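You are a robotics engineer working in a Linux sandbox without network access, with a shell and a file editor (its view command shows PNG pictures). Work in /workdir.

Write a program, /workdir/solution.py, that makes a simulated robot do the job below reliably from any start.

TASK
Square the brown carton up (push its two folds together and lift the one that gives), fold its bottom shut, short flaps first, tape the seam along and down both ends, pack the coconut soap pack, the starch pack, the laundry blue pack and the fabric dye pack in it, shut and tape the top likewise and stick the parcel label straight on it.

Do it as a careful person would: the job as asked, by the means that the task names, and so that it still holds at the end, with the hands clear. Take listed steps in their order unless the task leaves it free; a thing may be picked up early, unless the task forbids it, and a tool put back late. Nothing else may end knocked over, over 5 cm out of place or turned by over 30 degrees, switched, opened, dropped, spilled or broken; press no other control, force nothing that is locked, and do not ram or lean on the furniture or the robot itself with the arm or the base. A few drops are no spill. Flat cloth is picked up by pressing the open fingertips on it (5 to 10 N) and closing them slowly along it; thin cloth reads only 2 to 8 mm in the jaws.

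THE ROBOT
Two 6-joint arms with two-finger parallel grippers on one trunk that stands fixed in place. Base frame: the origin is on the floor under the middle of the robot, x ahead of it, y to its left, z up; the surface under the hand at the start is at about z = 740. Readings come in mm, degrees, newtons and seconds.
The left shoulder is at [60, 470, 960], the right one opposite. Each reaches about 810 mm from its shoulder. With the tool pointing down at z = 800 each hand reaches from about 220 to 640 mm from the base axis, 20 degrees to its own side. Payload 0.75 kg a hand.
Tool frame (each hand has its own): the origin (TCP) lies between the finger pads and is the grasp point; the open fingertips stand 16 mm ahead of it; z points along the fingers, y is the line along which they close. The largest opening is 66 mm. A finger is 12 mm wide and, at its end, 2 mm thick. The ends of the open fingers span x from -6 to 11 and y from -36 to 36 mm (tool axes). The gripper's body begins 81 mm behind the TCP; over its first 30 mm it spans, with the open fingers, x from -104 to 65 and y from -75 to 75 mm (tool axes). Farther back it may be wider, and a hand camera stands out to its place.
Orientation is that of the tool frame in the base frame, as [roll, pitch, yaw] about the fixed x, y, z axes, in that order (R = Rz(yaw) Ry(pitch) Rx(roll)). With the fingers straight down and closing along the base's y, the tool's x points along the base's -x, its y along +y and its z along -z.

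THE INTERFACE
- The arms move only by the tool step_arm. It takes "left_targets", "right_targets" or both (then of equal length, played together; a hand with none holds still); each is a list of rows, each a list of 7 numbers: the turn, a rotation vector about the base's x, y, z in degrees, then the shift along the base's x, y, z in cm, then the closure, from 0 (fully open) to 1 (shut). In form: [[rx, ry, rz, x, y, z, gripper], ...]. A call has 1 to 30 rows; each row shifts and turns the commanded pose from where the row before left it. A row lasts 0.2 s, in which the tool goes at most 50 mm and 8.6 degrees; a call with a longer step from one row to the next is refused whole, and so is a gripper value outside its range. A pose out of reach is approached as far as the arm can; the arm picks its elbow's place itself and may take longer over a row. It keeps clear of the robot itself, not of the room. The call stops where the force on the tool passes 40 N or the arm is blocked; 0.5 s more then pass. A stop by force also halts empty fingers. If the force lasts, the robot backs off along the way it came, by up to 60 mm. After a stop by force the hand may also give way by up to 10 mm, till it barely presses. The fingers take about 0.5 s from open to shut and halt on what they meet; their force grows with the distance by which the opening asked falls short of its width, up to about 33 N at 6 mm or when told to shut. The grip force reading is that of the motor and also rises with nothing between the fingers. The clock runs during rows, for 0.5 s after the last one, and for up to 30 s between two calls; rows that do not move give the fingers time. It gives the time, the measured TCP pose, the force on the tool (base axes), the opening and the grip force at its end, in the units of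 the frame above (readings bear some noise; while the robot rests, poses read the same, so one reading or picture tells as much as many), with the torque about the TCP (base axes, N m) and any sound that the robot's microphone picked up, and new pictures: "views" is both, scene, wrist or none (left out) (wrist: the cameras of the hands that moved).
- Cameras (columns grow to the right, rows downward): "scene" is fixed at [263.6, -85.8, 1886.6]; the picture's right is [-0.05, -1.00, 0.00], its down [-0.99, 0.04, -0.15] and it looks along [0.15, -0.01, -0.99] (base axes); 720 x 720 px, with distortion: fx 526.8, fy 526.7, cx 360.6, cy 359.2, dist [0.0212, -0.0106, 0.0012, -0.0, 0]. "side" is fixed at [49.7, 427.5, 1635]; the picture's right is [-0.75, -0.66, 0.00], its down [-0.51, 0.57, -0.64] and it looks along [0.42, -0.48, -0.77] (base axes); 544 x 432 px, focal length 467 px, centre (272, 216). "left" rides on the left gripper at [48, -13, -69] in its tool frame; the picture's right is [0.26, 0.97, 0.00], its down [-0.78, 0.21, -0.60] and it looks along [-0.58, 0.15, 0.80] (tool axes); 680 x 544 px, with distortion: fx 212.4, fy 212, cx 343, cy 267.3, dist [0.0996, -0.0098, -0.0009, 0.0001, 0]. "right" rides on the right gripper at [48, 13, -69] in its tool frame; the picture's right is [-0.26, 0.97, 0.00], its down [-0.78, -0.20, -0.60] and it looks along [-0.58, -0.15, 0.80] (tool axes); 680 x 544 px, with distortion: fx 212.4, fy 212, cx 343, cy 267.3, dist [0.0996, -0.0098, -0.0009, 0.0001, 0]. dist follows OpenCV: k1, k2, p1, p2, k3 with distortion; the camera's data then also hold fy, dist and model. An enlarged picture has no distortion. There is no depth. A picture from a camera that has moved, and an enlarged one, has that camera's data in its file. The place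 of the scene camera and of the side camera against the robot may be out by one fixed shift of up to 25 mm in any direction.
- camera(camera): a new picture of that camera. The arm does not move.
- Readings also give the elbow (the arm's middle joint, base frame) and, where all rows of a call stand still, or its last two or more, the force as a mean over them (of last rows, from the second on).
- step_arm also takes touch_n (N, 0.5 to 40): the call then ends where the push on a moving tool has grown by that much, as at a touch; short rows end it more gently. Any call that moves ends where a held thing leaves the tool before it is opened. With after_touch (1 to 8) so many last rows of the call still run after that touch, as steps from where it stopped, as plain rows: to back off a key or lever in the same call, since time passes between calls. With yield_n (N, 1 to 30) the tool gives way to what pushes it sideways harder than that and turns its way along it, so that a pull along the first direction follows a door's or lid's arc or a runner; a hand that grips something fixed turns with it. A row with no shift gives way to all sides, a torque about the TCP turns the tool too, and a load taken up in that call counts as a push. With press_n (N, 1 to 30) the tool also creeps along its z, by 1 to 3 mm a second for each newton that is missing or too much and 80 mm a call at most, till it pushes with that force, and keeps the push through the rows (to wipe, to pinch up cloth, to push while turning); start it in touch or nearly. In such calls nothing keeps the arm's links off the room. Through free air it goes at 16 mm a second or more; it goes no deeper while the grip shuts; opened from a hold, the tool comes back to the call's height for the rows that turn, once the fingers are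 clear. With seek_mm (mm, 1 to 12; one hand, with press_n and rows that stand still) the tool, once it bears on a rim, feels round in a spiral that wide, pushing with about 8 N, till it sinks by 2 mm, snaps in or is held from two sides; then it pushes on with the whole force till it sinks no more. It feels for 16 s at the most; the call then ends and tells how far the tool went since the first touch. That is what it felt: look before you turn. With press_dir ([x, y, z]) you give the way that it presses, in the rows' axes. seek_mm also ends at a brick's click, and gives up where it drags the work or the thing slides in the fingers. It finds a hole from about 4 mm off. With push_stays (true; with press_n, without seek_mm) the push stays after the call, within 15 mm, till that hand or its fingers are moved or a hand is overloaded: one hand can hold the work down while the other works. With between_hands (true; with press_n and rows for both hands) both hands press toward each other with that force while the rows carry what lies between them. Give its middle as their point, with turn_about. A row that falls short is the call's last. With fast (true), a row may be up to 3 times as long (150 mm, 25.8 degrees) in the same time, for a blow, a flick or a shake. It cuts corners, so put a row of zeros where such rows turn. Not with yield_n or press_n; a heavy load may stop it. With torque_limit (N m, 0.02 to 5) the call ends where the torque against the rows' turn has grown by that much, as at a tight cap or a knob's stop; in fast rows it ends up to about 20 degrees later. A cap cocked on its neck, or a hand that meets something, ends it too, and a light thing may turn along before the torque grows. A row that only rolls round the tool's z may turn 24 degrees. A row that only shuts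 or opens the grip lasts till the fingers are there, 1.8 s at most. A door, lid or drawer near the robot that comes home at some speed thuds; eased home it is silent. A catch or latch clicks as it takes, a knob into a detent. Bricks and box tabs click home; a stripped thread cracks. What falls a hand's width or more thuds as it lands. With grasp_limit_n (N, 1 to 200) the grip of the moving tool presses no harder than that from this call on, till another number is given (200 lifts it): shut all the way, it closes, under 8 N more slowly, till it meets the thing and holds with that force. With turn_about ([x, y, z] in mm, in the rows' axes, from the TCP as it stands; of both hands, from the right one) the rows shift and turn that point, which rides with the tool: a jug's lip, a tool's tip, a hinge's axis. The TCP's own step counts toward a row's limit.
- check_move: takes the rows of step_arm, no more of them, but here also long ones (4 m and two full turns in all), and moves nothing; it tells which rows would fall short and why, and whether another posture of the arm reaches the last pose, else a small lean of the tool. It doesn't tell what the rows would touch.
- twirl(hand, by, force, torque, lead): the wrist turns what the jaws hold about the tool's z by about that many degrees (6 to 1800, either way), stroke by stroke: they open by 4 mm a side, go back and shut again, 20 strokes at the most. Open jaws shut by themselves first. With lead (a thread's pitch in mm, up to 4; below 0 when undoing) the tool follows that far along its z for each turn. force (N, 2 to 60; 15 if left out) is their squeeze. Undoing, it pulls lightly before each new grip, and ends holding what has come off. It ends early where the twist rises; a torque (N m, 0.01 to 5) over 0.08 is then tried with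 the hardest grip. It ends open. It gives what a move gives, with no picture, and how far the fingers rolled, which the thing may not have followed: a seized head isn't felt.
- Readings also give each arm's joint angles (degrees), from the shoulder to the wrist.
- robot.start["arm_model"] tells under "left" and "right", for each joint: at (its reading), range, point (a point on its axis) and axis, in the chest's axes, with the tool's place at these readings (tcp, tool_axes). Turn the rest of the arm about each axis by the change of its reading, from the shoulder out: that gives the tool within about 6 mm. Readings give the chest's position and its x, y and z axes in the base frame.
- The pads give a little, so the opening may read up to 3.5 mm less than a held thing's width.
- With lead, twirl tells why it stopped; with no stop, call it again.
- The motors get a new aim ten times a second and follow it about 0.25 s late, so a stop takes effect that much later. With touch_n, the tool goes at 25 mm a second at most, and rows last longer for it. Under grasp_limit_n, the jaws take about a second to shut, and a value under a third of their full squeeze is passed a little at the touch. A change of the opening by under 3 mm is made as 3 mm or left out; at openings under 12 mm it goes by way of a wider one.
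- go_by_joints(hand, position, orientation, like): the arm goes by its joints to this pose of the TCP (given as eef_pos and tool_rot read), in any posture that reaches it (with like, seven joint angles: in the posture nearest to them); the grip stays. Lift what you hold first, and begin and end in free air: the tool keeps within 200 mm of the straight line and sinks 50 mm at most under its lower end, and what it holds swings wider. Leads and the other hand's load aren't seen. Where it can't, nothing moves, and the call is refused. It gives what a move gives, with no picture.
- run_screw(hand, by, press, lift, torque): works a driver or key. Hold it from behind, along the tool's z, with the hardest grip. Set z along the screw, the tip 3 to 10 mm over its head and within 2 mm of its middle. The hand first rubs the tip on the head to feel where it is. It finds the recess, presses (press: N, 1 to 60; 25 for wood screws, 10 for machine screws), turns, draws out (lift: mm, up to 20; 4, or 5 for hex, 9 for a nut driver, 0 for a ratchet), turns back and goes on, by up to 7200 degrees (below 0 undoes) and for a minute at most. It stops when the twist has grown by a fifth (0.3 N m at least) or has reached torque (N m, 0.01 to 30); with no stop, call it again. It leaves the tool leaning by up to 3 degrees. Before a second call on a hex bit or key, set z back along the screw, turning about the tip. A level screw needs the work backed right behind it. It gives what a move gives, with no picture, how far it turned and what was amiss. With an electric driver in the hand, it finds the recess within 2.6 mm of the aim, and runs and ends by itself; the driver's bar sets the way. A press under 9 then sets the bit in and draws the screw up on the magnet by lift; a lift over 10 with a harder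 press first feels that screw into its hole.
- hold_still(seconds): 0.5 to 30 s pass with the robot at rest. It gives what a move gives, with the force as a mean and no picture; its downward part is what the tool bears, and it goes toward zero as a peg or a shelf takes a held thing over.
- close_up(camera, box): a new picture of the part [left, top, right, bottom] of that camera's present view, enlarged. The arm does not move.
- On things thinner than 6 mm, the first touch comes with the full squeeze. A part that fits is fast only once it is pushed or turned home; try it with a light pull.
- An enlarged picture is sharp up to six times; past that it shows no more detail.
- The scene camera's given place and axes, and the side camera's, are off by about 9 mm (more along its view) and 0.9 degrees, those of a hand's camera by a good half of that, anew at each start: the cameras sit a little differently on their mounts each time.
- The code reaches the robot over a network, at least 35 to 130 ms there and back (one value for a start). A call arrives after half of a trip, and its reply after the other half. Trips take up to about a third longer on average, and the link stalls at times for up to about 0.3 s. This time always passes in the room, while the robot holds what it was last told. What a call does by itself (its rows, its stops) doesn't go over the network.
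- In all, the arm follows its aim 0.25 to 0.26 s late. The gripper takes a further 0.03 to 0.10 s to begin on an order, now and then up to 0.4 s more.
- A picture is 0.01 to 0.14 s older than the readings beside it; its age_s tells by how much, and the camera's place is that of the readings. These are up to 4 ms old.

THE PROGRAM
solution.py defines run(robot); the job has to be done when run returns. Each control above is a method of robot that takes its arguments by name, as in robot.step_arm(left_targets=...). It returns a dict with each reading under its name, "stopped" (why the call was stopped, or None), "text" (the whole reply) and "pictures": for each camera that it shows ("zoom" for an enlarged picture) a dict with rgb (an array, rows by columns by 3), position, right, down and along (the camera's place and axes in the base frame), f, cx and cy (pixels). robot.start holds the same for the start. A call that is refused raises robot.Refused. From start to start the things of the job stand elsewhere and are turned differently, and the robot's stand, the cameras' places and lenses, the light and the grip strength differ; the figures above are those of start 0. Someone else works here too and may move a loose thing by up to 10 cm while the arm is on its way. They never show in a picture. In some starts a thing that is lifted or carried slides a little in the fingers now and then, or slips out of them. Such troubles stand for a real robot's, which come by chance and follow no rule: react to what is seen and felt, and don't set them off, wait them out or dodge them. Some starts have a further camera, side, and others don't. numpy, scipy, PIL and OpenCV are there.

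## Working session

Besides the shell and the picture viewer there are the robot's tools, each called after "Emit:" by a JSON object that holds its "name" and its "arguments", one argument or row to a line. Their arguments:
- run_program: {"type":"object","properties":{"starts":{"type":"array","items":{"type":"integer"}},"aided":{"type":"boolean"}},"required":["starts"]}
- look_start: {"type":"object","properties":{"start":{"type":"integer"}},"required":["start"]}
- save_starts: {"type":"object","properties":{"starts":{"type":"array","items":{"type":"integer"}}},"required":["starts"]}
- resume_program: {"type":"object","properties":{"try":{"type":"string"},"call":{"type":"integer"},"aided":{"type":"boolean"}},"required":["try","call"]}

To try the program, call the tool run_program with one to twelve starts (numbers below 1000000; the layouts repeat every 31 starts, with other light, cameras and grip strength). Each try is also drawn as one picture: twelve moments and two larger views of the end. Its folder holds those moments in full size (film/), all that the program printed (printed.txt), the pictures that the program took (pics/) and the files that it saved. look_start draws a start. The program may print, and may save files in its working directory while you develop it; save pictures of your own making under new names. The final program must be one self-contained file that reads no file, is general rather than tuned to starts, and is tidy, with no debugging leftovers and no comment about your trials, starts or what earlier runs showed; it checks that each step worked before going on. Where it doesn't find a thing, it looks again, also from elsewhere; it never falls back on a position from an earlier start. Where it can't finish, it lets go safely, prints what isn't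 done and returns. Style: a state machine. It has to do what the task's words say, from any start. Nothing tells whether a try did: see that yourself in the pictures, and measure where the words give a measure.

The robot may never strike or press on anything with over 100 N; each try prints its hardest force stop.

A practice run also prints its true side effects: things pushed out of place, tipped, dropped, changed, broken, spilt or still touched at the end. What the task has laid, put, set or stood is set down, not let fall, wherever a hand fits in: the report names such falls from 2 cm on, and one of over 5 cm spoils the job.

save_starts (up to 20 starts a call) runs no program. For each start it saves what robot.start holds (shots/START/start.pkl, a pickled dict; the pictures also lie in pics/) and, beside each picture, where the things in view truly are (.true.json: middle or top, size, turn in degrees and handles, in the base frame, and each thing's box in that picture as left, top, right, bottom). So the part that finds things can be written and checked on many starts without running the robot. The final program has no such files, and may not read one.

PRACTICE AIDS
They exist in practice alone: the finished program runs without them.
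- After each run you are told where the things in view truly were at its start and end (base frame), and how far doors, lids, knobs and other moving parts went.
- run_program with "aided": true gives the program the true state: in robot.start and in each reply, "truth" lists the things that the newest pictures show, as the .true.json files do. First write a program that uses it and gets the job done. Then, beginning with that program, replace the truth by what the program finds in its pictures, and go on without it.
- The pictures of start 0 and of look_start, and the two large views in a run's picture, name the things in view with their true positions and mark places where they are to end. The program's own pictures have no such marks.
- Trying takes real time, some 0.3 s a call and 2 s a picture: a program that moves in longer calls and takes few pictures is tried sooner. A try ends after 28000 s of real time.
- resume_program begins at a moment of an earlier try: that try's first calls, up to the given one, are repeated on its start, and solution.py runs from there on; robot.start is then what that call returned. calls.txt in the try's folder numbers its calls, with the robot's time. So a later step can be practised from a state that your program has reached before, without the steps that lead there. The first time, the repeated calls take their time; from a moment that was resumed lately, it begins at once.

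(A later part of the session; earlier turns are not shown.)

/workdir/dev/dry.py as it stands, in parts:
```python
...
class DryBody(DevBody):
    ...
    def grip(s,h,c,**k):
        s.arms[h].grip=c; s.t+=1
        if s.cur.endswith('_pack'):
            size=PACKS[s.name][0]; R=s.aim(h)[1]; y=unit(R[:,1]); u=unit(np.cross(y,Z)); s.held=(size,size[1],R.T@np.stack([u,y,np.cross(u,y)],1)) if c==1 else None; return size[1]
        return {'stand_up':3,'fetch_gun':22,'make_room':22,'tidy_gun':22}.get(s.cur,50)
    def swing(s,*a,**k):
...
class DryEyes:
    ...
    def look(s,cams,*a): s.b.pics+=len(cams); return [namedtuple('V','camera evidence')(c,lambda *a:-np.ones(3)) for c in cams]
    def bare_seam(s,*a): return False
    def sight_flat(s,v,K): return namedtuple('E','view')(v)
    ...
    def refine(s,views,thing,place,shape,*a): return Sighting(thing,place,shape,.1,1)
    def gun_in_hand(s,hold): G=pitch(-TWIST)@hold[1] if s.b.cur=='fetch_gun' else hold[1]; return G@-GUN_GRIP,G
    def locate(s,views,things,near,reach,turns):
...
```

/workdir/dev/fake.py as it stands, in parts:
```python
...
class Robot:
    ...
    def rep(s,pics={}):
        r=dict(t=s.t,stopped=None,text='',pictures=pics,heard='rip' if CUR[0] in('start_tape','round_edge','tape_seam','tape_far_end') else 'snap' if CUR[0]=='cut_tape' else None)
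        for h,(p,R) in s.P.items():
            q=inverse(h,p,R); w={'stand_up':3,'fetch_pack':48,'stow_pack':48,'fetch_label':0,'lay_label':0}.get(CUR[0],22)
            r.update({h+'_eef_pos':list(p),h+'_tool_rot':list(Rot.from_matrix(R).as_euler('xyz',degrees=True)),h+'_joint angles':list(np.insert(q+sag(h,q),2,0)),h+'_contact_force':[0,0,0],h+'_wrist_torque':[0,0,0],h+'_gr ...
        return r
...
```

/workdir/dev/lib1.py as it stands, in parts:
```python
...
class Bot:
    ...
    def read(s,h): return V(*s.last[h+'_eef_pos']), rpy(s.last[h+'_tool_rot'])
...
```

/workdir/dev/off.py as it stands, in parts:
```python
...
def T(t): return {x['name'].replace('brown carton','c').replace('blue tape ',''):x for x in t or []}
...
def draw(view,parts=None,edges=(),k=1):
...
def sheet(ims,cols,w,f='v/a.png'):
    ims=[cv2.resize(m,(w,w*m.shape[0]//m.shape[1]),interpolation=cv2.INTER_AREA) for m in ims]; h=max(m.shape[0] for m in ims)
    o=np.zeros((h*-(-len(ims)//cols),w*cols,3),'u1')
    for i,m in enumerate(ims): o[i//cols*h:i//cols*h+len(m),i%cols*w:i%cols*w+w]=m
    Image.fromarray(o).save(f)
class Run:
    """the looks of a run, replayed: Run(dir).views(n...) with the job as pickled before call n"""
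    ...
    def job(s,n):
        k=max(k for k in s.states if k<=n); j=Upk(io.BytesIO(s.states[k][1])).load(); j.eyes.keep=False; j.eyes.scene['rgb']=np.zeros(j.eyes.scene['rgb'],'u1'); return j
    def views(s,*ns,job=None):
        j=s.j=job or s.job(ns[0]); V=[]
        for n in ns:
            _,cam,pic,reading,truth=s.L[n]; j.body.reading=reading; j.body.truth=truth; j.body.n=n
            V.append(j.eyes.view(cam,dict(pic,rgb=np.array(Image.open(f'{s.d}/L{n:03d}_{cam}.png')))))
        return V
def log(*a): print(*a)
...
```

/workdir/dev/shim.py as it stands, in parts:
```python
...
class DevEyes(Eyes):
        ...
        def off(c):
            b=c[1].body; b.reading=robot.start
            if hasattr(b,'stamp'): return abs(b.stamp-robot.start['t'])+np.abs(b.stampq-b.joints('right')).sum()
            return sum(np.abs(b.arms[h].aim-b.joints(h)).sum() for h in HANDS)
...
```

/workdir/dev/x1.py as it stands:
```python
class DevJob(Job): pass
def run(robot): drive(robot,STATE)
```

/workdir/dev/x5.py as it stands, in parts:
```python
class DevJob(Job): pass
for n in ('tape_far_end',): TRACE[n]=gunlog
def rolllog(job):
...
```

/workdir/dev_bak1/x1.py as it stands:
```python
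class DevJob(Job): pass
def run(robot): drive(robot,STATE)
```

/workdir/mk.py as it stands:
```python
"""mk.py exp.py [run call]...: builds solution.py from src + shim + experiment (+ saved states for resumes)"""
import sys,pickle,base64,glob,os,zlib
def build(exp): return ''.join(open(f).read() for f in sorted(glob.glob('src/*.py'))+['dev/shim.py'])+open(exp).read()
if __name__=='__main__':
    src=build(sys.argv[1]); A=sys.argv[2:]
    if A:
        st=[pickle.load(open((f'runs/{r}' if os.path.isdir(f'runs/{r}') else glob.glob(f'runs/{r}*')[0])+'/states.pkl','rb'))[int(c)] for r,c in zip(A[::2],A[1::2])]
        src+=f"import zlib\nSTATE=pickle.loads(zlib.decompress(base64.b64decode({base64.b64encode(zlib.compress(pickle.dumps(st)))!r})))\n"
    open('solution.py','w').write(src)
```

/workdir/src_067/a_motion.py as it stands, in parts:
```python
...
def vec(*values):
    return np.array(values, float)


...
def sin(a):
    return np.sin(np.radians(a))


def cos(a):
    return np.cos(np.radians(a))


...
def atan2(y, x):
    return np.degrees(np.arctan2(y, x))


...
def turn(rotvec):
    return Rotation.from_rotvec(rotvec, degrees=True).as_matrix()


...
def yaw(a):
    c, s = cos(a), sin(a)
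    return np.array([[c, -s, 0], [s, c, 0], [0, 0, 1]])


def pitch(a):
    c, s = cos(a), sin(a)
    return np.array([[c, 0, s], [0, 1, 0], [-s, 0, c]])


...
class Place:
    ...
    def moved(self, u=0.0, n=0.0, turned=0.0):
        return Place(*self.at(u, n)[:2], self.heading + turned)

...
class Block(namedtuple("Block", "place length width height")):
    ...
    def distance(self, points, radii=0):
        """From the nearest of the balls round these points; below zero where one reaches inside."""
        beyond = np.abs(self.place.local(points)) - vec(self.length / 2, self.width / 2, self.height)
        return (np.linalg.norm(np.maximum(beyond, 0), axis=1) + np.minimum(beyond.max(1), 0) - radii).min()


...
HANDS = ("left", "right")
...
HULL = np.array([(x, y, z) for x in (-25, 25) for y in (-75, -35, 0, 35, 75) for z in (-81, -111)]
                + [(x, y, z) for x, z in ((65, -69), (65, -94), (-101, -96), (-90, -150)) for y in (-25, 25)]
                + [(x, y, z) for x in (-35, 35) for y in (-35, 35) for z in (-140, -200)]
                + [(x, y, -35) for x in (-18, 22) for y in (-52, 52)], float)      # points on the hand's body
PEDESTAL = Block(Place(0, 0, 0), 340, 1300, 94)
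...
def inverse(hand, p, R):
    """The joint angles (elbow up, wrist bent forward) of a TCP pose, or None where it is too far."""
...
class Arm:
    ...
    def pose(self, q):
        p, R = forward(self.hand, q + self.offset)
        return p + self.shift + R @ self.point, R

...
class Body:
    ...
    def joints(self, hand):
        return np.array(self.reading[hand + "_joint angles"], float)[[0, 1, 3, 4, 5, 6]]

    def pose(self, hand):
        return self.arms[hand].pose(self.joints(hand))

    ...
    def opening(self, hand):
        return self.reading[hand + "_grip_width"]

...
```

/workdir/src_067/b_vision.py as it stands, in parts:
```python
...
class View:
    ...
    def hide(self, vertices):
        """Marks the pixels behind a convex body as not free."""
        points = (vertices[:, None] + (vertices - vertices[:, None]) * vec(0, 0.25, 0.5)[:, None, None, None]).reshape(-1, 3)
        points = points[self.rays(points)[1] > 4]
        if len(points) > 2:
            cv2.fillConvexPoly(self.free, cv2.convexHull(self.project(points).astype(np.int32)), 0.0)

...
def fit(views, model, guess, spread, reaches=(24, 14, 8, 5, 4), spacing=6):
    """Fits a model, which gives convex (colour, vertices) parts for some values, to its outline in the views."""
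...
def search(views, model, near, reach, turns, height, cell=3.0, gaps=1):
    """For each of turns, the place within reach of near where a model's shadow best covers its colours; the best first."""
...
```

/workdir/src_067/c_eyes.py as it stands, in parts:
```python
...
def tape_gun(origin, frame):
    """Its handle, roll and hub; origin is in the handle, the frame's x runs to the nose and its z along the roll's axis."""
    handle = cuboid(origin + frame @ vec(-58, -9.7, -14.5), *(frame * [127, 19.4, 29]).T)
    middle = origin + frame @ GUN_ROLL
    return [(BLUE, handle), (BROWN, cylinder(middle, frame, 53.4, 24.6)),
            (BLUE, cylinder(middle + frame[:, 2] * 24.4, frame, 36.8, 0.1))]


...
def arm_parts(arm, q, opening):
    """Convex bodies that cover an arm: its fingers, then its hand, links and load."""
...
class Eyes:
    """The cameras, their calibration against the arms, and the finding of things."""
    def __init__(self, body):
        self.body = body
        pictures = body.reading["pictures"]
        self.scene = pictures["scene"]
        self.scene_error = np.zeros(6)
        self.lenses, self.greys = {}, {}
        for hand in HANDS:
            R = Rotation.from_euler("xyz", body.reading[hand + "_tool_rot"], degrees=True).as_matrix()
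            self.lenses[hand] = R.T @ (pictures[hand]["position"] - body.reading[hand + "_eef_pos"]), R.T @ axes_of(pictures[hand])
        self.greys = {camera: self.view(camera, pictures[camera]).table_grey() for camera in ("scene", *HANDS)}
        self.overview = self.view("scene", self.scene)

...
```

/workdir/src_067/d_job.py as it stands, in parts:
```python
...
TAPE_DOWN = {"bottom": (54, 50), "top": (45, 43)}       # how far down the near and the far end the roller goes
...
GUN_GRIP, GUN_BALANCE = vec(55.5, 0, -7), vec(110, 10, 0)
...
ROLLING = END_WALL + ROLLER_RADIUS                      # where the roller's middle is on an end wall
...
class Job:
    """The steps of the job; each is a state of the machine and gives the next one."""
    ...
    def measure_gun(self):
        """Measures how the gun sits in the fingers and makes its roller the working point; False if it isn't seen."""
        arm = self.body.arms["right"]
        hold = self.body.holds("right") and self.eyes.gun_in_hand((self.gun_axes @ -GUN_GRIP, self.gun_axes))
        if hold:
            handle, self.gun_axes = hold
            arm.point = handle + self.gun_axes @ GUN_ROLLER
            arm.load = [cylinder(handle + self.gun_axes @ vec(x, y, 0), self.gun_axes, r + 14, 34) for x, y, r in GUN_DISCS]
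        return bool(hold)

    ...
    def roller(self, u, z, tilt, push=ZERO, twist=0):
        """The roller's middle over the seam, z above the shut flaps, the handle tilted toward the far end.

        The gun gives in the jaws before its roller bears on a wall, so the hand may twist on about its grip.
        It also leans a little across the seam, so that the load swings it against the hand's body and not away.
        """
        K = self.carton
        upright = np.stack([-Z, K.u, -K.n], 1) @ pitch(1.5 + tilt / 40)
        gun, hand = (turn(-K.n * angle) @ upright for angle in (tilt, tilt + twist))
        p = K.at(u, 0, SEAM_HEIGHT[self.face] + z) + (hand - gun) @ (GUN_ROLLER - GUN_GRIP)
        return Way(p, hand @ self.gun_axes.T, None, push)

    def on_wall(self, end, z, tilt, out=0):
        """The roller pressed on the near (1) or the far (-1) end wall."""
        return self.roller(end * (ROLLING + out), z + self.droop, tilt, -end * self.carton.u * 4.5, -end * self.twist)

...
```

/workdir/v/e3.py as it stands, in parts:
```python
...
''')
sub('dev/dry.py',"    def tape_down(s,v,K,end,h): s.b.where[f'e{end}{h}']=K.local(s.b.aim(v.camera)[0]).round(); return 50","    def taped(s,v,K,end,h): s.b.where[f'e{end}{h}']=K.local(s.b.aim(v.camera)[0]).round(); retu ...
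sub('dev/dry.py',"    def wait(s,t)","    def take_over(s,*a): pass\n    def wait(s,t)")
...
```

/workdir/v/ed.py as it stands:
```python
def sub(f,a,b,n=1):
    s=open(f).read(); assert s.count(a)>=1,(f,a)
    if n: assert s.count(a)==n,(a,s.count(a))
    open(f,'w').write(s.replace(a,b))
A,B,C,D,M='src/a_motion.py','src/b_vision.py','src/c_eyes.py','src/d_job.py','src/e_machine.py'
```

```bash
cd /workdir && cat > dev/hold.py <<'E'
"""hold.py runs: in-hand fits offline, support and error for variants"""
exec(open('dev/off.py').read())
rows=[]
for d in sorted(sum([glob.glob(f'runs/{a}_start*') for a in sys.argv[1:]],[])):
    r=Run(d[5:]); ns=[int(re.search(r'#(\d+)',l)[1]) for l in open(d+'/log.txt') if 'inhand' in l]
    for n in ns:
        j=r.job(n); V=r.views(n,job=j); b=j.body; t=b.truth.get('gun')
        if not t or t['n']!=n or j.gun_axes is None: continue
        p,R=b.pose('right'); tcp=p-R@b.arms['right'].point; dd=R.T@(vec(*t['centre'])-vec(*t['handles'][0])); true=atan2(dd[2],dd[0]); side=atan2(dd[1],np.hypot(dd[0],dd[2]))+10.5
        hold=(j.gun_axes@-GUN_GRIP,j.gun_axes); out=[]
        for spread,reaches in VAR:
            def held(x):
                frame=hold[1]@turn(x[3:]); return hold[0]+x[:3]+(hold[1]-frame)@hold[1].T@-hold[0],frame
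            f=fit(V,lambda x:tape_gun(tcp+R@held(x)[0],R@held(x)[1]),np.zeros(6),spread,reaches,3); G=held(f.values)[1]
            out+=[f.support,atan2(G[2,0],G[0,0])-true,90-np.degrees(np.arccos(G[1,0]))-side]
        rows.append((int(d.split('start')[1]),n,true,side,*out))
A=np.array(rows); np.save('v/hold.npy',A); np.set_printoptions(precision=2)
for k in range(len(VAR)):
    s,e,q=A[:,4+3*k:7+3*k].T; print(VAR[k],'\n support',np.percentile(s,[0,5,10,25,50]),'err',np.percentile(e,[0,5,25,50,75,95,100]),'side',np.percentile(q,[0,5,50,95,100]))
bad=(A[:,4::3].min(1)<.55)|(np.abs(A[:,5::3]-1).max(1)>2)
for row in A[bad]: print(*[f'{x:.2g}' if i>3 else f'{x:.0f}' for i,x in enumerate(row)])
E
sed -i '2a VAR=[([5,.5,5,.7,6,.7],(16,10,6,4,3)),([8,1,8,1.5,6,4],(16,10,6,4,3)),([8,1,8,1.5,6,4],(24,16,10,6,4,3))]' dev/hold.py; time python3 dev/hold.py 069
```

```text
([5, 0.5, 5, 0.7, 6, 0.7], (16, 10, 6, 4, 3)) 
 support [0.17 0.31 0.56 0.83 0.9 ] err [-6.88  0.09  0.63  1.06  1.69  7.71 14.49] side [-9.33 -5.89  0.09  0.87  1.17]
([8, 1, 8, 1.5, 6, 4], (16, 10, 6, 4, 3)) 
 support [0.14 0.41 0.73 0.84 0.9 ] err [-6.95 -0.16  0.63  1.09  1.63  3.78 16.27] side [-10.36  -4.87   0.18   0.89   1.19]
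([8, 1, 8, 1.5, 6, 4], (24, 16, 10, 6, 4, 3)) 
 support [0.12 0.56 0.73 0.84 0.9 ] err [-6.92 -0.23  0.6   1.03  1.54  3.41 17.66] side [-10.56  -2.66   0.18   0.94   1.19]
70 188 45 1 0.44 3.6 -0.26 0.78 2.2 -0.21 0.84 1.6 -0.1
70 195 38 9 0.17 14 -8.1 0.14 13 -9.6 0.15 15 -9.3
70 202 34 10 0.18 14 -9.2 0.14 16 -9.6 0.12 18 -10
70 315 24 0 0.44 -6.9 -0.58 0.63 -7 -0.2 0.64 -6.9 -0.12
70 322 24 1 0.37 11 -1.6 0.84 1.3 -0.95 0.85 1.3 -0.95
70 329 25 1 0.87 3.5 -1.1 0.86 2.3 -1 0.86 2.3 -1
71 433 34 6 0.43 7.8 -5 0.8 -0.84 0.0023 0.81 -0.85 0.035
71 440 33 8 0.38 9.2 -7.4 0.76 -0.9 -0.1 0.77 -0.9 0.058
79 183 37 -0 0.71 2.5 0.065 0.72 3.1 0.16 0.71 3.2 0.35
79 425 36 -0 0.57 3.5 0.28 0.57 3.9 0.78 0.59 -3.5 0.99
88 458 49 7 0.26 1.9 -5.5 0.25 2 -6 0.29 0.82 -4.9
88 465 49 8 0.25 2.8 -6.2 0.21 2.4 -5.8 0.28 0.83 -5.8
89 448 39 -0 0.83 2.6 0.27 0.83 3.6 0.21 0.83 3.6 0.21
89 455 36 7 0.22 7.6 -6.8 0.23 7.2 -7.4 0.54 5.7 -0.46
89 462 34 10 0.17 10 -9.3 0.27 7.3 -10 0.3 8.6 -11
90 175 37 0 0.74 3.5 0.4 0.74 4.5 0.22 0.74 4.6 0.24
90 421 38 -0 0.78 2.1 1.1 0.77 3.1 0.98 0.77 3.1 0.98
real	0m15.162s
user	0m15.215s
sys	0m0.163s
```

```bash
cd /workdir && cat v/ed.py && cat > v/e4.py <<'E'
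exec(open('v/ed.py').read())
s=open(C).read(); a=s.index('    def gun_in_hand'); b=s.index('    def bare_seam')
open(C,'w').write(s[:a]+'''    def gun_in_hand(self, before):
        """The gun's handle and axes in the right tool's frame, where its axes were before; None if it isn't there."""
        p, R = self.body.pose("right")
        tcp, views = p - R @ self.body.arms["right"].point, self.look(["right"], p, 0)

        def held(along, up, swung, prised=0, rolled=0, aside=0):
            """It slides and swings between the pads; the other ways to move are the jaws' give, which doesn't last."""
            frame = pitch(swung) @ before @ yaw(prised) @ turn(X * rolled)
            return frame @ (vec(along, aside, up) - GUN_GRIP), frame

        def model(values):
            handle, frame = held(*values)
            return tape_gun(tcp + R @ handle, R @ frame)

        fits = [fit(views, model, [0, 0, swung, prised, 0, 0], [8, 8, 6, 3, 1.5, 1], (24, 16, 10, 6, 4, 3), 3)
                for swung, prised in ((0, 0), (-7, 0), (7, 0), (0, -7), (9, -8))]
        best = max(fits, key=lambda found: np.nan_to_num(found.support))
        return held(*best.values[:3]) if best.support > 0.5 else None

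'''+s[b:])
sub(D,'self.eyes.gun_in_hand((self.gun_axes @ -GUN_GRIP, self.gun_axes))','self.eyes.gun_in_hand(self.gun_axes)')
sub(D,'pitch(1.5 + tilt / 40)','pitch(2 + tilt / 21)')
sub('dev/dry.py',"G=pitch(-TWIST)@hold[1] if s.b.cur=='fetch_gun' else hold[1]","G=pitch(-TWIST)@hold if s.b.cur=='fetch_gun' else hold")
E
python3 v/e4.py; cat > dev/hold.py <<'E'
"""hold.py runs: in-hand fits offline, error of the angle and of the roller's place"""
exec(open('dev/off.py').read())
rows=[]
for d in sorted(sum([glob.glob(f'runs/{a}_start*') for a in sys.argv[1:]],[])):
    r=Run(d[5:]); ns=[int(re.search(r'#(\d+)',l)[1]) for l in open(d+'/log.txt') if 'inhand' in l]
    for n in ns:
        j=r.job(n); V=r.views(n,job=j); b=j.body; t=b.truth.get('gun'); st=r.states[max(k for k in r.states if k<n)][0]
        if not t or t['n']!=n: continue
        if st=='fetch_gun': j.gun_axes=np.stack([vec(cos(35),0,sin(35)),-Y,vec(sin(35),0,-cos(35))],1)
        p,R=b.pose('right'); tcp=p-R@b.arms['right'].point; H=R.T@(vec(*t['handles'][0])-tcp); dd=R.T@(vec(*t['centre'])-vec(*t['handles'][0])); true=atan2(dd[2],dd[0]); side=atan2(dd[1],np.hypot(dd[0],dd[2]))+10.5
        j.eyes.look=lambda *a:V; h=Eyes.gun_in_hand(j.eyes,j.gun_axes); out=[np.nan]*3
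        if h: e=h[0]+h[1][:,0]*235-H-vec(cos(true),0,sin(true))*235; out=[atan2(h[1][2,0],h[1][0,0])-true,e@h[1][:,0],e@h[1][:,2]]
        rows.append((int(d.split('start')[1]),n,true,side,*out,['fetch_gun','start_tape','tape_far_end'].index(st)))
A=np.array(rows)
for k in range(3): B=A[(A[:,-1]==k)&~np.isnan(A[:,4])]; print(k,len(B),*np.percentile(B[:,4:7],[0,10,50,90,100],axis=0).T)
for row in A[~(np.abs(A[:,4]-1)<3)]: print(row,end='')
E
python3 dev/hold.py 069 066
```

```text
def sub(f,a,b,n=1):
    s=open(f).read(); assert s.count(a)>=1,(f,a)
    if n: assert s.count(a)==n,(a,s.count(a))
    open(f,'w').write(s.replace(a,b))
A,B,C,D,M='src/a_motion.py','src/b_vision.py','src/c_eyes.py','src/d_job.py','src/e_machine.py'
0 49 [-0.9 -0.3  0.3  1.   2.2] [-2.1 -1.1  1.4  6.   8.8] [-3.1 -1.5  1.3  5.7  7.1]
1 74 [-0.5  0.3  0.9  1.4  2. ] [-1.8 -0.7  0.6  1.9  2.5] [-11.6  -7.8  -2.2   2.4   5.3]
2 133 [-9.6 -5.1  0.7  3.4  9.3] [-5.5 -1.9  2.3  6.5 12.4] [-29.9 -11.8  -3.6  11.6  30.5]
[ 39.  263.   37.5   7.8   5.4   1.8 -14.9   2. ][ 39.  269.   34.7   8.4   8.   10.9 -27.7   2. ][ 39.  272.   32.9   9.2   9.3   5.5 -27.2   2. ][ 39.  275.   30.6  10.6   8.    4.2 -24.4   2. ][ 39.  278.   30.4  10.9   8.6   6.1 -29.9   2. ][ 55.  440.   35.7   6.7  -3.8  -1.    5.4   2. ][ 62.  177.   47.7   8.6  -3.1  -1.2   5.8   2. ][ 62.  466.   39.7   9.6  -5.3  -0.5  14.1   2. ][ 62.  469.   39.1   9.4   6.2   7.9 -19.9   2. ][ 62.  472.   37.7  11.   -5.   -0.4  12.4   2. ][ 62.  475.   37.7  10.8  -5.2  -0.4  13.3   2. ][ 65.  197.   32.4  11.3   8.5   7.6 -25.4   2. ][ 65.  200.   31.6  11.1   6.1   4.6 -19.8   2. ][ 66.  183.   48.3   8.   -4.6   2.7   6.6   2. ][ 66.  443.   46.1   8.8  -5.5   5.3  11.7   2. ][ 67.  455.   37.4   8.1  -2.5   3.7   6.5   2. ][ 68.  181.   45.1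   8.8  -2.1   1.1   5.2   2. ][ 69.  182.   36.8   0.   -8.4   8.3  20.6   2. ][ 69.  185.   36.1   2.    5.8   3.4 -17.7   2. ][ 69.  188.   36.4   2.5   4.6   3.6 -14.2   2. ][ 69.  412.   37.1   0.6  -8.    7.   20.2   2. ][ 69.  415.   37.4   1.5  -9.2   7.6  21.    2. ][ 69.  418.   37.5   1.7  -9.2   8.9  22.1   2. ][ 70.  195.   37.5   8.7  -2.8   3.7   7.1   2. ][ 71.  426.   37.1  -0.2  -5.8   3.5  15.3   2. ][ 71.  433.   34.2   5.7  -3.7   3.6   9.3   2. ][ 72.  413.   37.8  -0.2  -9.6   5.2  30.5   2. ][ 79.  183.   37.1  -0.2  -5.    3.1  15.    2. ][ 79.  425.   36.3  -0.3  -4.4   2.8  16.3   2. ][ 89.  455.   35.6   7.5  -5.6   6.5   9.2   2. ][ 89.  462.   33.7  10.1  -5.7   9.    8.4   2. ][ 90.  175.   37.3   0.5  -7.4   6.2  18.1   2. ][ 90.  421.   38.2  -0.2  -5.8   6.1  13.8   2. ][ 91.  171.   39.3  -0.6  -6.3   2.2  11.3   2. ][ 91.  442.   36.1  -0.8  -2.3   1.2  -0.2   2. ]
```

```bash
cd /workdir && cat > v/t.py <<'E'
exec(open('dev/off.py').read())
ims=[]; _fit=fit
for d,n in (('069_start72',413),('069_start90',175),('069_start77',0)):
    r=Run(d)
    if not n: n=[int(re.search(r'#(\d+)',l)[1]) for l in open(r.d+'/log.txt') if 'inhand' in l][3]
    j=r.job(n); V=r.views(n,job=j); j.eyes.look=lambda *a:V; F=[]
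    def fit(v,m,*a): f=_fit(v,m,*a); F.append((f,m)); return f
    Eyes.gun_in_hand(j.eyes,j.gun_axes)
    for f,m in F: print(n,f.values,round(f.support,2),sum(e.tried for e in f.edges))
    f,m=max(F,key=lambda x:x[0].support); ims+=[draw(V[0],F[0][1](F[0][0].values),F[0][0].edges)[:420,:480],draw(V[0],m(f.values),f.edges)[:420,:480]]
sheet(ims[::2]+ims[1::2],3,440)
E
python3 v/t.py
```

```text
413 [ 3.5  2.6 -0.2  0.5 -0.   0. ] 0.74 61
413 [ 2.   4.2 -2.8  0.5  0.4  0.3] 0.74 61
413 [4.  2.9 1.6 0.  0.5 0.2] 0.69 59
413 [ 3.6  3.4  1.1 -0.5  0.4  0.9] 0.72 60
413 [ 7.4  0.6 11.3 -2.8 -0.7  1.4] 0.8 59
175 [ 4.2  7.3 -2.3  0.5  0.8 -0.1] 0.74 72
175 [ 4.   7.6 -2.5  0.5  0.8 -0. ] 0.72 72
175 [ 8.1  3.   4.6 -0.2 -0.3  0.1] 0.72 72
175 [ 5.5  5.9 -0.   0.1  0.3  0.2] 0.73 71
175 [10.2 -0.3  9.7 -1.  -0.5  0.8] 0.81 70
172 [ 3.2  5.5 -2.5 -0.4  0.3  0.6] 0.78 87
172 [ 3.   5.8 -2.9 -0.4  0.5  0.6] 0.78 87
172 [ 3.4  5.3 -2.2 -0.3  0.2  0.5] 0.77 88
172 [ 3.1  5.6 -2.6 -0.7  0.4  1. ] 0.78 87
172 [ 4.6  4.3 -0.4 -0.9 -0.2  1. ] 0.73 82
```

View /workdir/v/a.png

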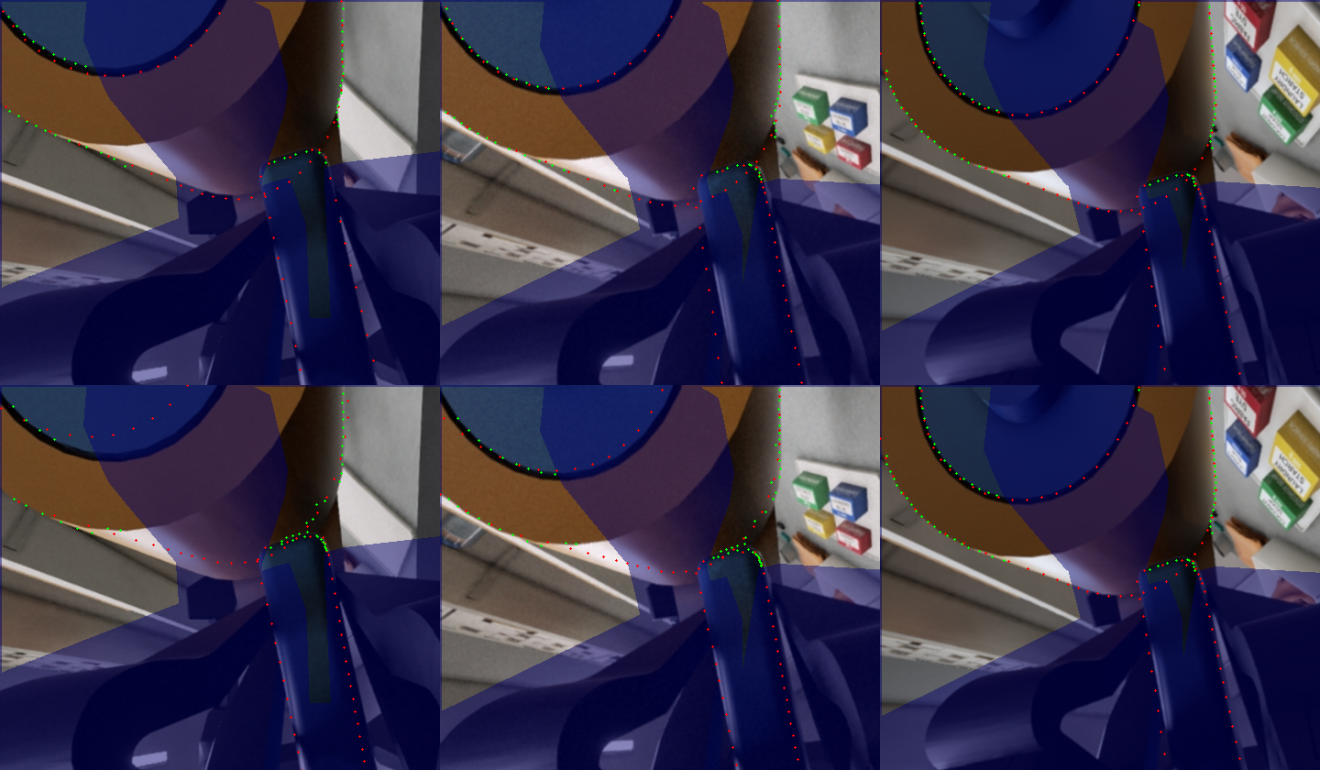

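```bash
cd /workdir && python3 - <<'E'
s=open('dev/hold.py').read()
s=s.replace("j.eyes.look=lambda *a:V;","""V[0].free[2:-2,2:-2]=1
        if MODE&1:
            for part in arm_parts(b.arms['right'],b.joints('right'),b.opening('right'))[0]: V[0].hide(part)
        j.eyes.look=lambda *a:V;""").replace("rows=[]","rows=[]; MODE=int(sys.argv.pop(1))\nif MODE&2:\n    import inspect; s=open('src/c_eyes.py').read().replace('((0, 0), (-7, 0), (7, 0), (0, -7), (9, -8))','((0, 0),)'); exec(s)")
s=s.replace("for row in A[~(np.abs(A[:,4]-1)<3)]: print(row,end='')","for pry in (0,1): B=A[(A[:,3]>3)==pry]; print('pry',pry,len(B),'none',np.isnan(B[:,4]).sum(),*[f'{r[0]:.0f}#{r[1]:.0f}:{r[4]:.0f}' for r in B if abs(r[4]-1)>2.5])")
open('dev/hold.py','w').write(s)
E
for m in 0 1; do python3 dev/hold.py $m 069 066 > /tmp/h$m.txt & done; wait; for m in 2 3; do python3 dev/hold.py $m 069 066 > /tmp/h$m.txt & done; wait; tail -n 3 /tmp/h?.txt
```

```text
==> /tmp/h0.txt <==
2 133 [-11.2  -0.6   0.9   1.9   5.9] [-4.6 -2.4  2.2  5.3  7.7] [-28.6  -8.9  -4.    0.7  27. ]
pry 0 178 none 0 71#186:-8 77#172:-5 90#175:-9 90#421:-11 91#171:-11
pry 1 78 none 0 39#272:4 39#275:5 39#278:6 56#459:4 56#462:4 62#466:-8 62#469:-9 62#472:-8 62#475:-9 71#440:-9

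==> /tmp/h1.txt <==
2 133 [-10.6   0.    1.2   2.3   6.7] [-4.8 -2.8  1.7  4.8 12.2] [-25.   -8.8  -4.   -0.7  25.9]
pry 0 178 none 0 79#183:-6 91#171:-9
pry 1 78 none 0 39#266:4 39#272:4 39#275:5 56#459:6 56#462:4 62#466:-11 62#469:-11 62#472:-6 62#475:-9 65#197:4 65#200:7

==> /tmp/h2.txt <==
2 121 [-7.8 -0.   1.   1.9 14.1] [-4.6 -2.3  2.6  5.7  8.1] [-46.   -9.4  -4.3  -0.4  18.2]
pry 0 178 none 0 71#186:-3 90#175:-8
pry 1 78 none 12 39#269:9 39#272:9 39#275:10 39#356:4 70#195:14

==> /tmp/h3.txt <==
2 113 [-0.4  0.1  1.1  2.2  7.5] [-4.5 -2.7  2.4  5.5 12.2] [-24.9  -9.3  -3.9  -1.1   2.8]
pry 0 178 none 0
pry 1 78 none 20 65#197:6 65#200:7 66#443:4 70#195:5
```

```bash
cd /workdir && cat > v/e5.py <<'E'
exec(open('v/ed.py').read())
sub(C,'''        for hand in HANDS:
            fingers, rest = arm_parts(''','''        loaded = camera in HANDS and body.arms[camera].weight      # then the load is in front of the other arm
        for hand in [camera] if loaded else HANDS:
            fingers, rest = arm_parts(''')
sub(C,'''        fits = [fit(views, model, [0, 0, swung, prised, 0, 0], [8, 8, 6, 3, 1.5, 1], (24, 16, 10, 6, 4, 3), 3)
                for swung, prised in ((0, 0), (-7, 0), (7, 0), (0, -7), (9, -8))]
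        best = max(fits, key=lambda found: np.nan_to_num(found.support))
        return held(*best.values[:3]) if best.support > 0.5 else None
''','''        found = fit(views, model, np.zeros(6), [8, 8, 6, 3, 1.5, 1], (24, 16, 10, 6, 4, 3), 3)
        return held(*found.values[:3]) if found.support > 0.5 else None
''')
s=open('dev/hold.py').read(); a=s.index('V[0].free'); b=s.index('j.eyes.look=lambda')
s=s[:a]+"b.arms['right'].weight=4.5; V=r.views(n,job=j); "+s[b:]
open('dev/hold.py','w').write(s)
E
python3 v/e5.py; python3 dev/hold.py 0 069 066 > /tmp/h0.txt &
cd /workdir; cat > v/st.py <<'E'
_cs=Job.choose_station
def cs(s,face,gun=None): S=_cs(s,face,gun); return S.moved(turned=DH[face=='top'])
Job.choose_station=cs
E
python3 dev/dry.py dev/x1.py "exec(open('v/st.py').read());DH=(0,0);TURN=0;TWIST=14;USE=(8,3,11,17)" > /tmp/d0.txt; wait; cat /tmp/h0.txt; grep -i "far_end\|start_tape\|clear_seam\|round_edge\|^[0-9]" /tmp/d0.txt | cut -c1-120
```

```text
0 49 [-1.  -0.1  0.3  1.   1.9] [-2.  -0.9  1.5  6.2  8.8] [-2.6 -1.6  1.   5.6  7.1]
1 74 [-0.4  0.3  0.9  1.4  2. ] [-1.5 -0.7  0.8  1.9  2.5] [-11.6  -7.8  -2.2   2.1   5.6]
2 113 [-0.4  0.1  1.1  2.2  7.5] [-4.5 -2.7  2.4  5.5 12.2] [-24.9  -9.3  -3.9  -1.1   2.8]
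pry 0 178 none 0
pry 1 78 none 20 65#197:6 65#200:7 66#443:4 70#195:5
start_tapeB reach 561(11) q3 105(3) marg 9(11) q5 45(8) gap 72(8) low 199(8) box 39(8) 
round_edgeB reach 532(8) q3 81(8) marg 50(8) q5 48(8) gap 34(8) low 199(8) 
tape_far_endB reach 584(8) q3 73(8) marg 14(8) q5 57(8) gap 17(8) low 91(8) 
clear_seamB reach 559(8) q3 107(8) marg 30(8) q5 53(8) low 178(8) box -2(8) ('right', array([ 17.,  -0., 147.]), 'fabric
start_tapeT reach 560(11) q3 105(3) marg 9(11) q5 40(8) gap 72(8) low 125(8) box 39(8) 
round_edgeT reach 528(8) q3 87(8) marg 42(8) q5 35(8) gap 34(8) low 125(8) 
tape_far_endT reach 560(8) q3 84(8) marg 12(8) q5 43(8) gap 17(8) low 24(8) 
clear_seamT reach 527(8) q3 107(8) marg 29(8) q5 41(8) low 110(8) box -2(8) ('right', array([ 17.,  -0., 147.]), 'fabric
```

```bash
cd /workdir && cat > v/t.py <<'E'
exec(open('dev/off.py').read())
R={}
for d in sorted(glob.glob('runs/069_start*')+glob.glob('runs/066_start*')):
    r=Run(d[5:])
    for k in sorted(r.states):
        if r.states[k][0]=='tape_far_end':
            j=r.job(k); a=j.body.arms['right']; K=j.carton; G=j.gun_axes
            if atan2(G[2,0],G[0,0])<30: continue
            for dh in (0,2,4,6):
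                j.carton=K.moved(turned=dh); j.droop=4; j.twist=8; W=[j.on_wall(-1,-23,64),j.on_wall(-1,-TAPE_DOWN[j.face][1],64)]
                j.twist=10; j.droop=0; N=[j.on_wall(1,-TAPE_DOWN[j.face][0],-4),j.on_wall(1,10,-4),j.roller(ROLLING+35,25,6),j.roller(92,12,0)]
                Q=lambda W:np.array([inverse('right',w.p-a.shift-w.R@a.point,w.R)-a.offset for w in W])
                f,n=Q(W),Q(N); hull=np.concatenate([w.p+(HULL-a.point)@w.R.T for w in W])
                R.setdefault((j.face,dh),[]).append((f[:,2].min(),f[:,1].max(),PEDESTAL.distance(hull),n[:,2].max(),n[:,4].min(),np.abs(n[:,5]).max(),np.abs(n[:,3]).max(),K.heading+dh))
for k,v in R.items(): v=np.array(v); print(k,'q3',np.sort(v[:,0])[:5].round(),'q2',v[:,1].max().round(),'ped',v[:,2].min().round(),'near q3,q5,q6,q4',v[:,3].max().round(),v[:,4].min().round(),v[:,5].max().round(),v[:,6].max().round(),'head',v[:,7].min().round(),v[:,7].max().round())
E
python3 v/t.py
for dh in 0 4; do python3 dev/dry.py dev/x1.py "exec(open('v/st.py').read());DH=($dh/2,$dh);TURN=8;TWIST=3;USE=(0,3,8,9,11,15,17,20,24,28)" > /tmp/d$dh.txt & done; wait; diff /tmp/d0.txt /tmp/d4.txt | grep "^[<>]" | sed 's/(.right.*//; s/(.left.*//; s/([0-9]*)//g' | sort -k2,2 -s | cut -c1-100 | awk '{printf "%-82s", $0} NR%2==0{print ""}' | sed 's/  */ /g'
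```

```text
('bottom', 0) q3 [57. 57. 58. 58. 58.] q2 49.0 ped 84.0 near q3,q5,q6,q4 85.0 37.0 53.0 55.0 head -35.0 -30.0
('bottom', 2) q3 [63. 63. 64. 64. 64.] q2 46.0 ped 84.0 near q3,q5,q6,q4 82.0 39.0 54.0 55.0 head -33.0 -28.0
('bottom', 4) q3 [69. 69. 70. 70. 70.] q2 43.0 ped 84.0 near q3,q5,q6,q4 80.0 40.0 55.0 55.0 head -31.0 -26.0
('bottom', 6) q3 [74. 74. 75. 75. 75.] q2 40.0 ped 84.0 near q3,q5,q6,q4 78.0 42.0 55.0 55.0 head -29.0 -24.0
('top', 0) q3 [44. 52. 54. 57. 59.] q2 62.0 ped 17.0 near q3,q5,q6,q4 91.0 26.0 64.0 62.0 head -35.0 -27.0
('top', 2) q3 [52. 59. 61. 63. 65.] q2 58.0 ped 17.0 near q3,q5,q6,q4 89.0 28.0 64.0 62.0 head -33.0 -25.0
('top', 4) q3 [59. 65. 67. 69. 71.] q2 55.0 ped 17.0 near q3,q5,q6,q4 88.0 30.0 64.0 61.0 head -31.0 -23.0
('top', 6) q3 [65. 71. 72. 74. 76.] q2 52.0 ped 17.0 near q3,q5,q6,q4 86.0 32.0 64.0 61.0 head -29.0 -21.0
< check_seamB reach 587 q3 133 marg 22 q5 31 gap 405 low 109 box 101 > check_seamB reach 544 q3 131 marg 32 q5 34 gap 409 low 109 box 99 
< check_seamT reach 545 q3 131 marg 30 q5 28 gap 342 low 109 box 103 > check_seamT reach 567 q3 128 marg 24 q5 33 gap 342 low 109 box 103 
< check_turnT reach 553 q3 146 marg 28 q5 26 gap 244 low 35 box 57 > check_turnT reach 534 q3 133 marg 33 q5 22 gap 247 low 109 box 48 
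< clear_seamB reach 520 q3 107 marg 44 q5 36 low 169 box -2 > clear_seamB reach 526 q3 107 marg 45 q5 36 low 169 box -2 
< clear_seamT reach 512 q3 113 marg 41 q5 23 low 100 box -2 > clear_seamT reach 525 q3 116 marg 41 q5 22 low 100 box -2 
< cut_tapeB reach 479 q3 92 marg 34 q5 58 gap 42 low 96 > cut_tapeB reach 465 q3 95 marg 36 q5 56 gap 42 low 96 
< cut_tapeT reach 465 q3 104 marg 28 q5 53 gap 40 low 29 > cut_tapeT reach 436 q3 110 marg 32 q5 50 gap 40 low 29 
< fetch_gunB reach 562 q3 147 marg 2 q5 10 low 89 box 42 > fetch_gunB reach 562 q3 147 marg 2 q5 10 low 89 box 44 
< fetch_gunT reach 562 q3 147 marg 2 q5 10 low 89 box 78 > fetch_gunT reach 562 q3 147 marg 2 q5 10 low 89 box 85 
< fetch_labelT reach 495 q3 156 marg 20 q5 35 gap 438 low 39 box 244 hand 277 feed 39 tab 40 > fetch_labelT reach 495 q3 156 marg 20 q5 35 gap 438 low 39 box 248 hand 280 feed 39 tab 40 
< fetch_packT reach 594 q3 130 marg 4 q5 14 low 59 box 19 > fetch_packT reach 594 q3 130 marg 4 q5 14 low 59 box 24 
< fold_long_flapsB reach 562 q3 121 marg 26 q5 38 gap 23 low 210 box 37 > fold_long_flapsB reach 566 q3 121 marg 24 q5 39 gap 23 low 210 box 37 
< fold_long_flapsT reach 565 q3 123 marg 16 q5 22 gap 23 low 137 box 49 > fold_long_flapsT reach 574 q3 123 marg 14 q5 19 gap 23 low 137 box 49 
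< fold_short_flapsB reach 587 q3 121 marg 27 q5 52 gap 3 low 182 box 25 > fold_short_flapsB reach 592 q3 121 marg 25 q5 53 gap 3 low 182 box 25 
< fold_short_flapsT reach 590 q3 123 marg 19 q5 47 gap 3 low 111 box 27 > fold_short_flapsT reach 602 q3 123 marg 12 q5 50 gap 3 low 111 box 27 
< hold_flapsB reach 514 q3 105 marg 37 q5 36 low 199 box 50 > hold_flapsB reach 516 q3 105 marg 37 q5 38 low 199 box 50 
< hold_flapsT reach 494 q3 107 marg 31 q5 32 low 125 box 50 > hold_flapsT reach 501 q3 106 marg 30 q5 36 low 125 box 50 
< lay_gun_downB reach 562 q3 147 marg 2 q5 10 low 87 box 42 > lay_gun_downB reach 562 q3 147 marg 2 q5 10 low 87 box 44 
< lay_gun_downT reach 562 q3 131 marg 2 q5 15 low 87 box 40 > lay_gun_downT reach 562 q3 131 marg 2 q5 15 low 87 box 47 
< lay_labelT reach 561 q3 123 marg 18 q5 30 gap 28 low 59 box 86 hand 2 feed 191 tab 87 > lay_labelT reach 547 q3 123 marg 17 q5 26 gap 28 low 42 box 86 hand 2 feed 188 tab 87 
< press_labelT reach 546 q3 123 marg 24 q5 38 gap 321 low 153 box 47 hand 370 feed 214 tab 284 > press_labelT reach 547 q3 123 marg 24 q5 41 gap 320 low 153 box 47 hand 376 feed 214 tab 284 
< round_edgeB reach 529 q3 91 marg 47 q5 31 gap 34 low 199 > round_edgeB reach 537 q3 90 marg 46 q5 31 gap 34 low 199 
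< round_edgeT reach 529 q3 98 marg 38 q5 22 gap 34 low 125 > round_edgeT reach 546 q3 96 marg 34 q5 25 gap 34 low 125 
< shift_holdB reach 501 q3 95 marg 38 q5 30 gap 34 low 202 > shift_holdB reach 503 q3 97 marg 37 q5 30 gap 34 low 202 
< shift_holdT reach 487 q3 108 marg 31 q5 16 gap 34 low 129 > shift_holdT reach 494 q3 110 marg 30 q5 15 gap 34 low 129 
< spread_flapsT reach 560 q3 123 marg 28 q5 21 gap 51 low 158 box 36 > spread_flapsT reach 568 q3 123 marg 25 q5 23 gap 51 low 158 box 36 
< stand_upB reach 569 q3 132 marg 7 q5 21 gap 438 low 16 > stand_upB reach 568 q3 132 marg 7 q5 21 gap 437 low 16 
< start_tapeB reach 560 q3 105 marg 8 q5 39 gap 72 low 199 box 39 > start_tapeB reach 560 q3 105 marg 8 q5 41 gap 72 low 199 box 39 
< start_tapeT reach 560 q3 105 marg 7 q5 38 gap 72 low 125 box 39 > start_tapeT reach 561 q3 105 marg 7 q5 42 gap 72 low 125 box 39 
< stow_packT reach 589 q3 123 marg 10 q5 36 gap 460 low 83 box 0 > stow_packT reach 590 q3 123 marg 9 q5 36 gap 452 low 83 box 0 
< t 865.6 pics 162 > t 866.8000000000001 pics 162 
< tape_far_endB reach 493 q3 92 marg 32 q5 34 gap 17 low 86 > tape_far_endB reach 480 q3 94 marg 35 q5 33 gap 17 low 86 
< tape_far_endT reach 473 q3 105 marg 26 q5 19 gap 17 low 19 > tape_far_endT reach 444 q3 107 marg 30 q5 16 gap 17 low 19 
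< tape_seamB reach 471 q3 94 marg 63 q5 29 gap 22 low 211 > tape_seamB reach 473 q3 95 marg 62 q5 29 gap 22 low 211 
< tape_seamT reach 456 q3 105 marg 55 q5 16 gap 22 low 138 > tape_seamT reach 462 q3 107 marg 54 q5 15 gap 22 low 138 
< tidy_gunB reach 481 q3 141 marg 17 q5 40 low 216 box 75 > tidy_gunB reach 481 q3 141 marg 17 q5 40 low 216 box 77 
< tidy_gunT reach 481 q3 126 marg 17 q5 40 low 216 box 92 > tidy_gunT reach 481 q3 126 marg 17 q5 40 low 216 box 99 
< turn_overB reach 556 q3 130 marg 13 q5 42 gap 151 low 61 box 50 > turn_overB reach 545 q3 129 marg 15 q5 43 gap 151 low 61 box 50 
< turn_overT reach 563 q3 130 marg 8 q5 37 gap 151 low 60 > turn_overT reach 543 q3 127 marg 12 q5 41 gap 151 low 60 
```

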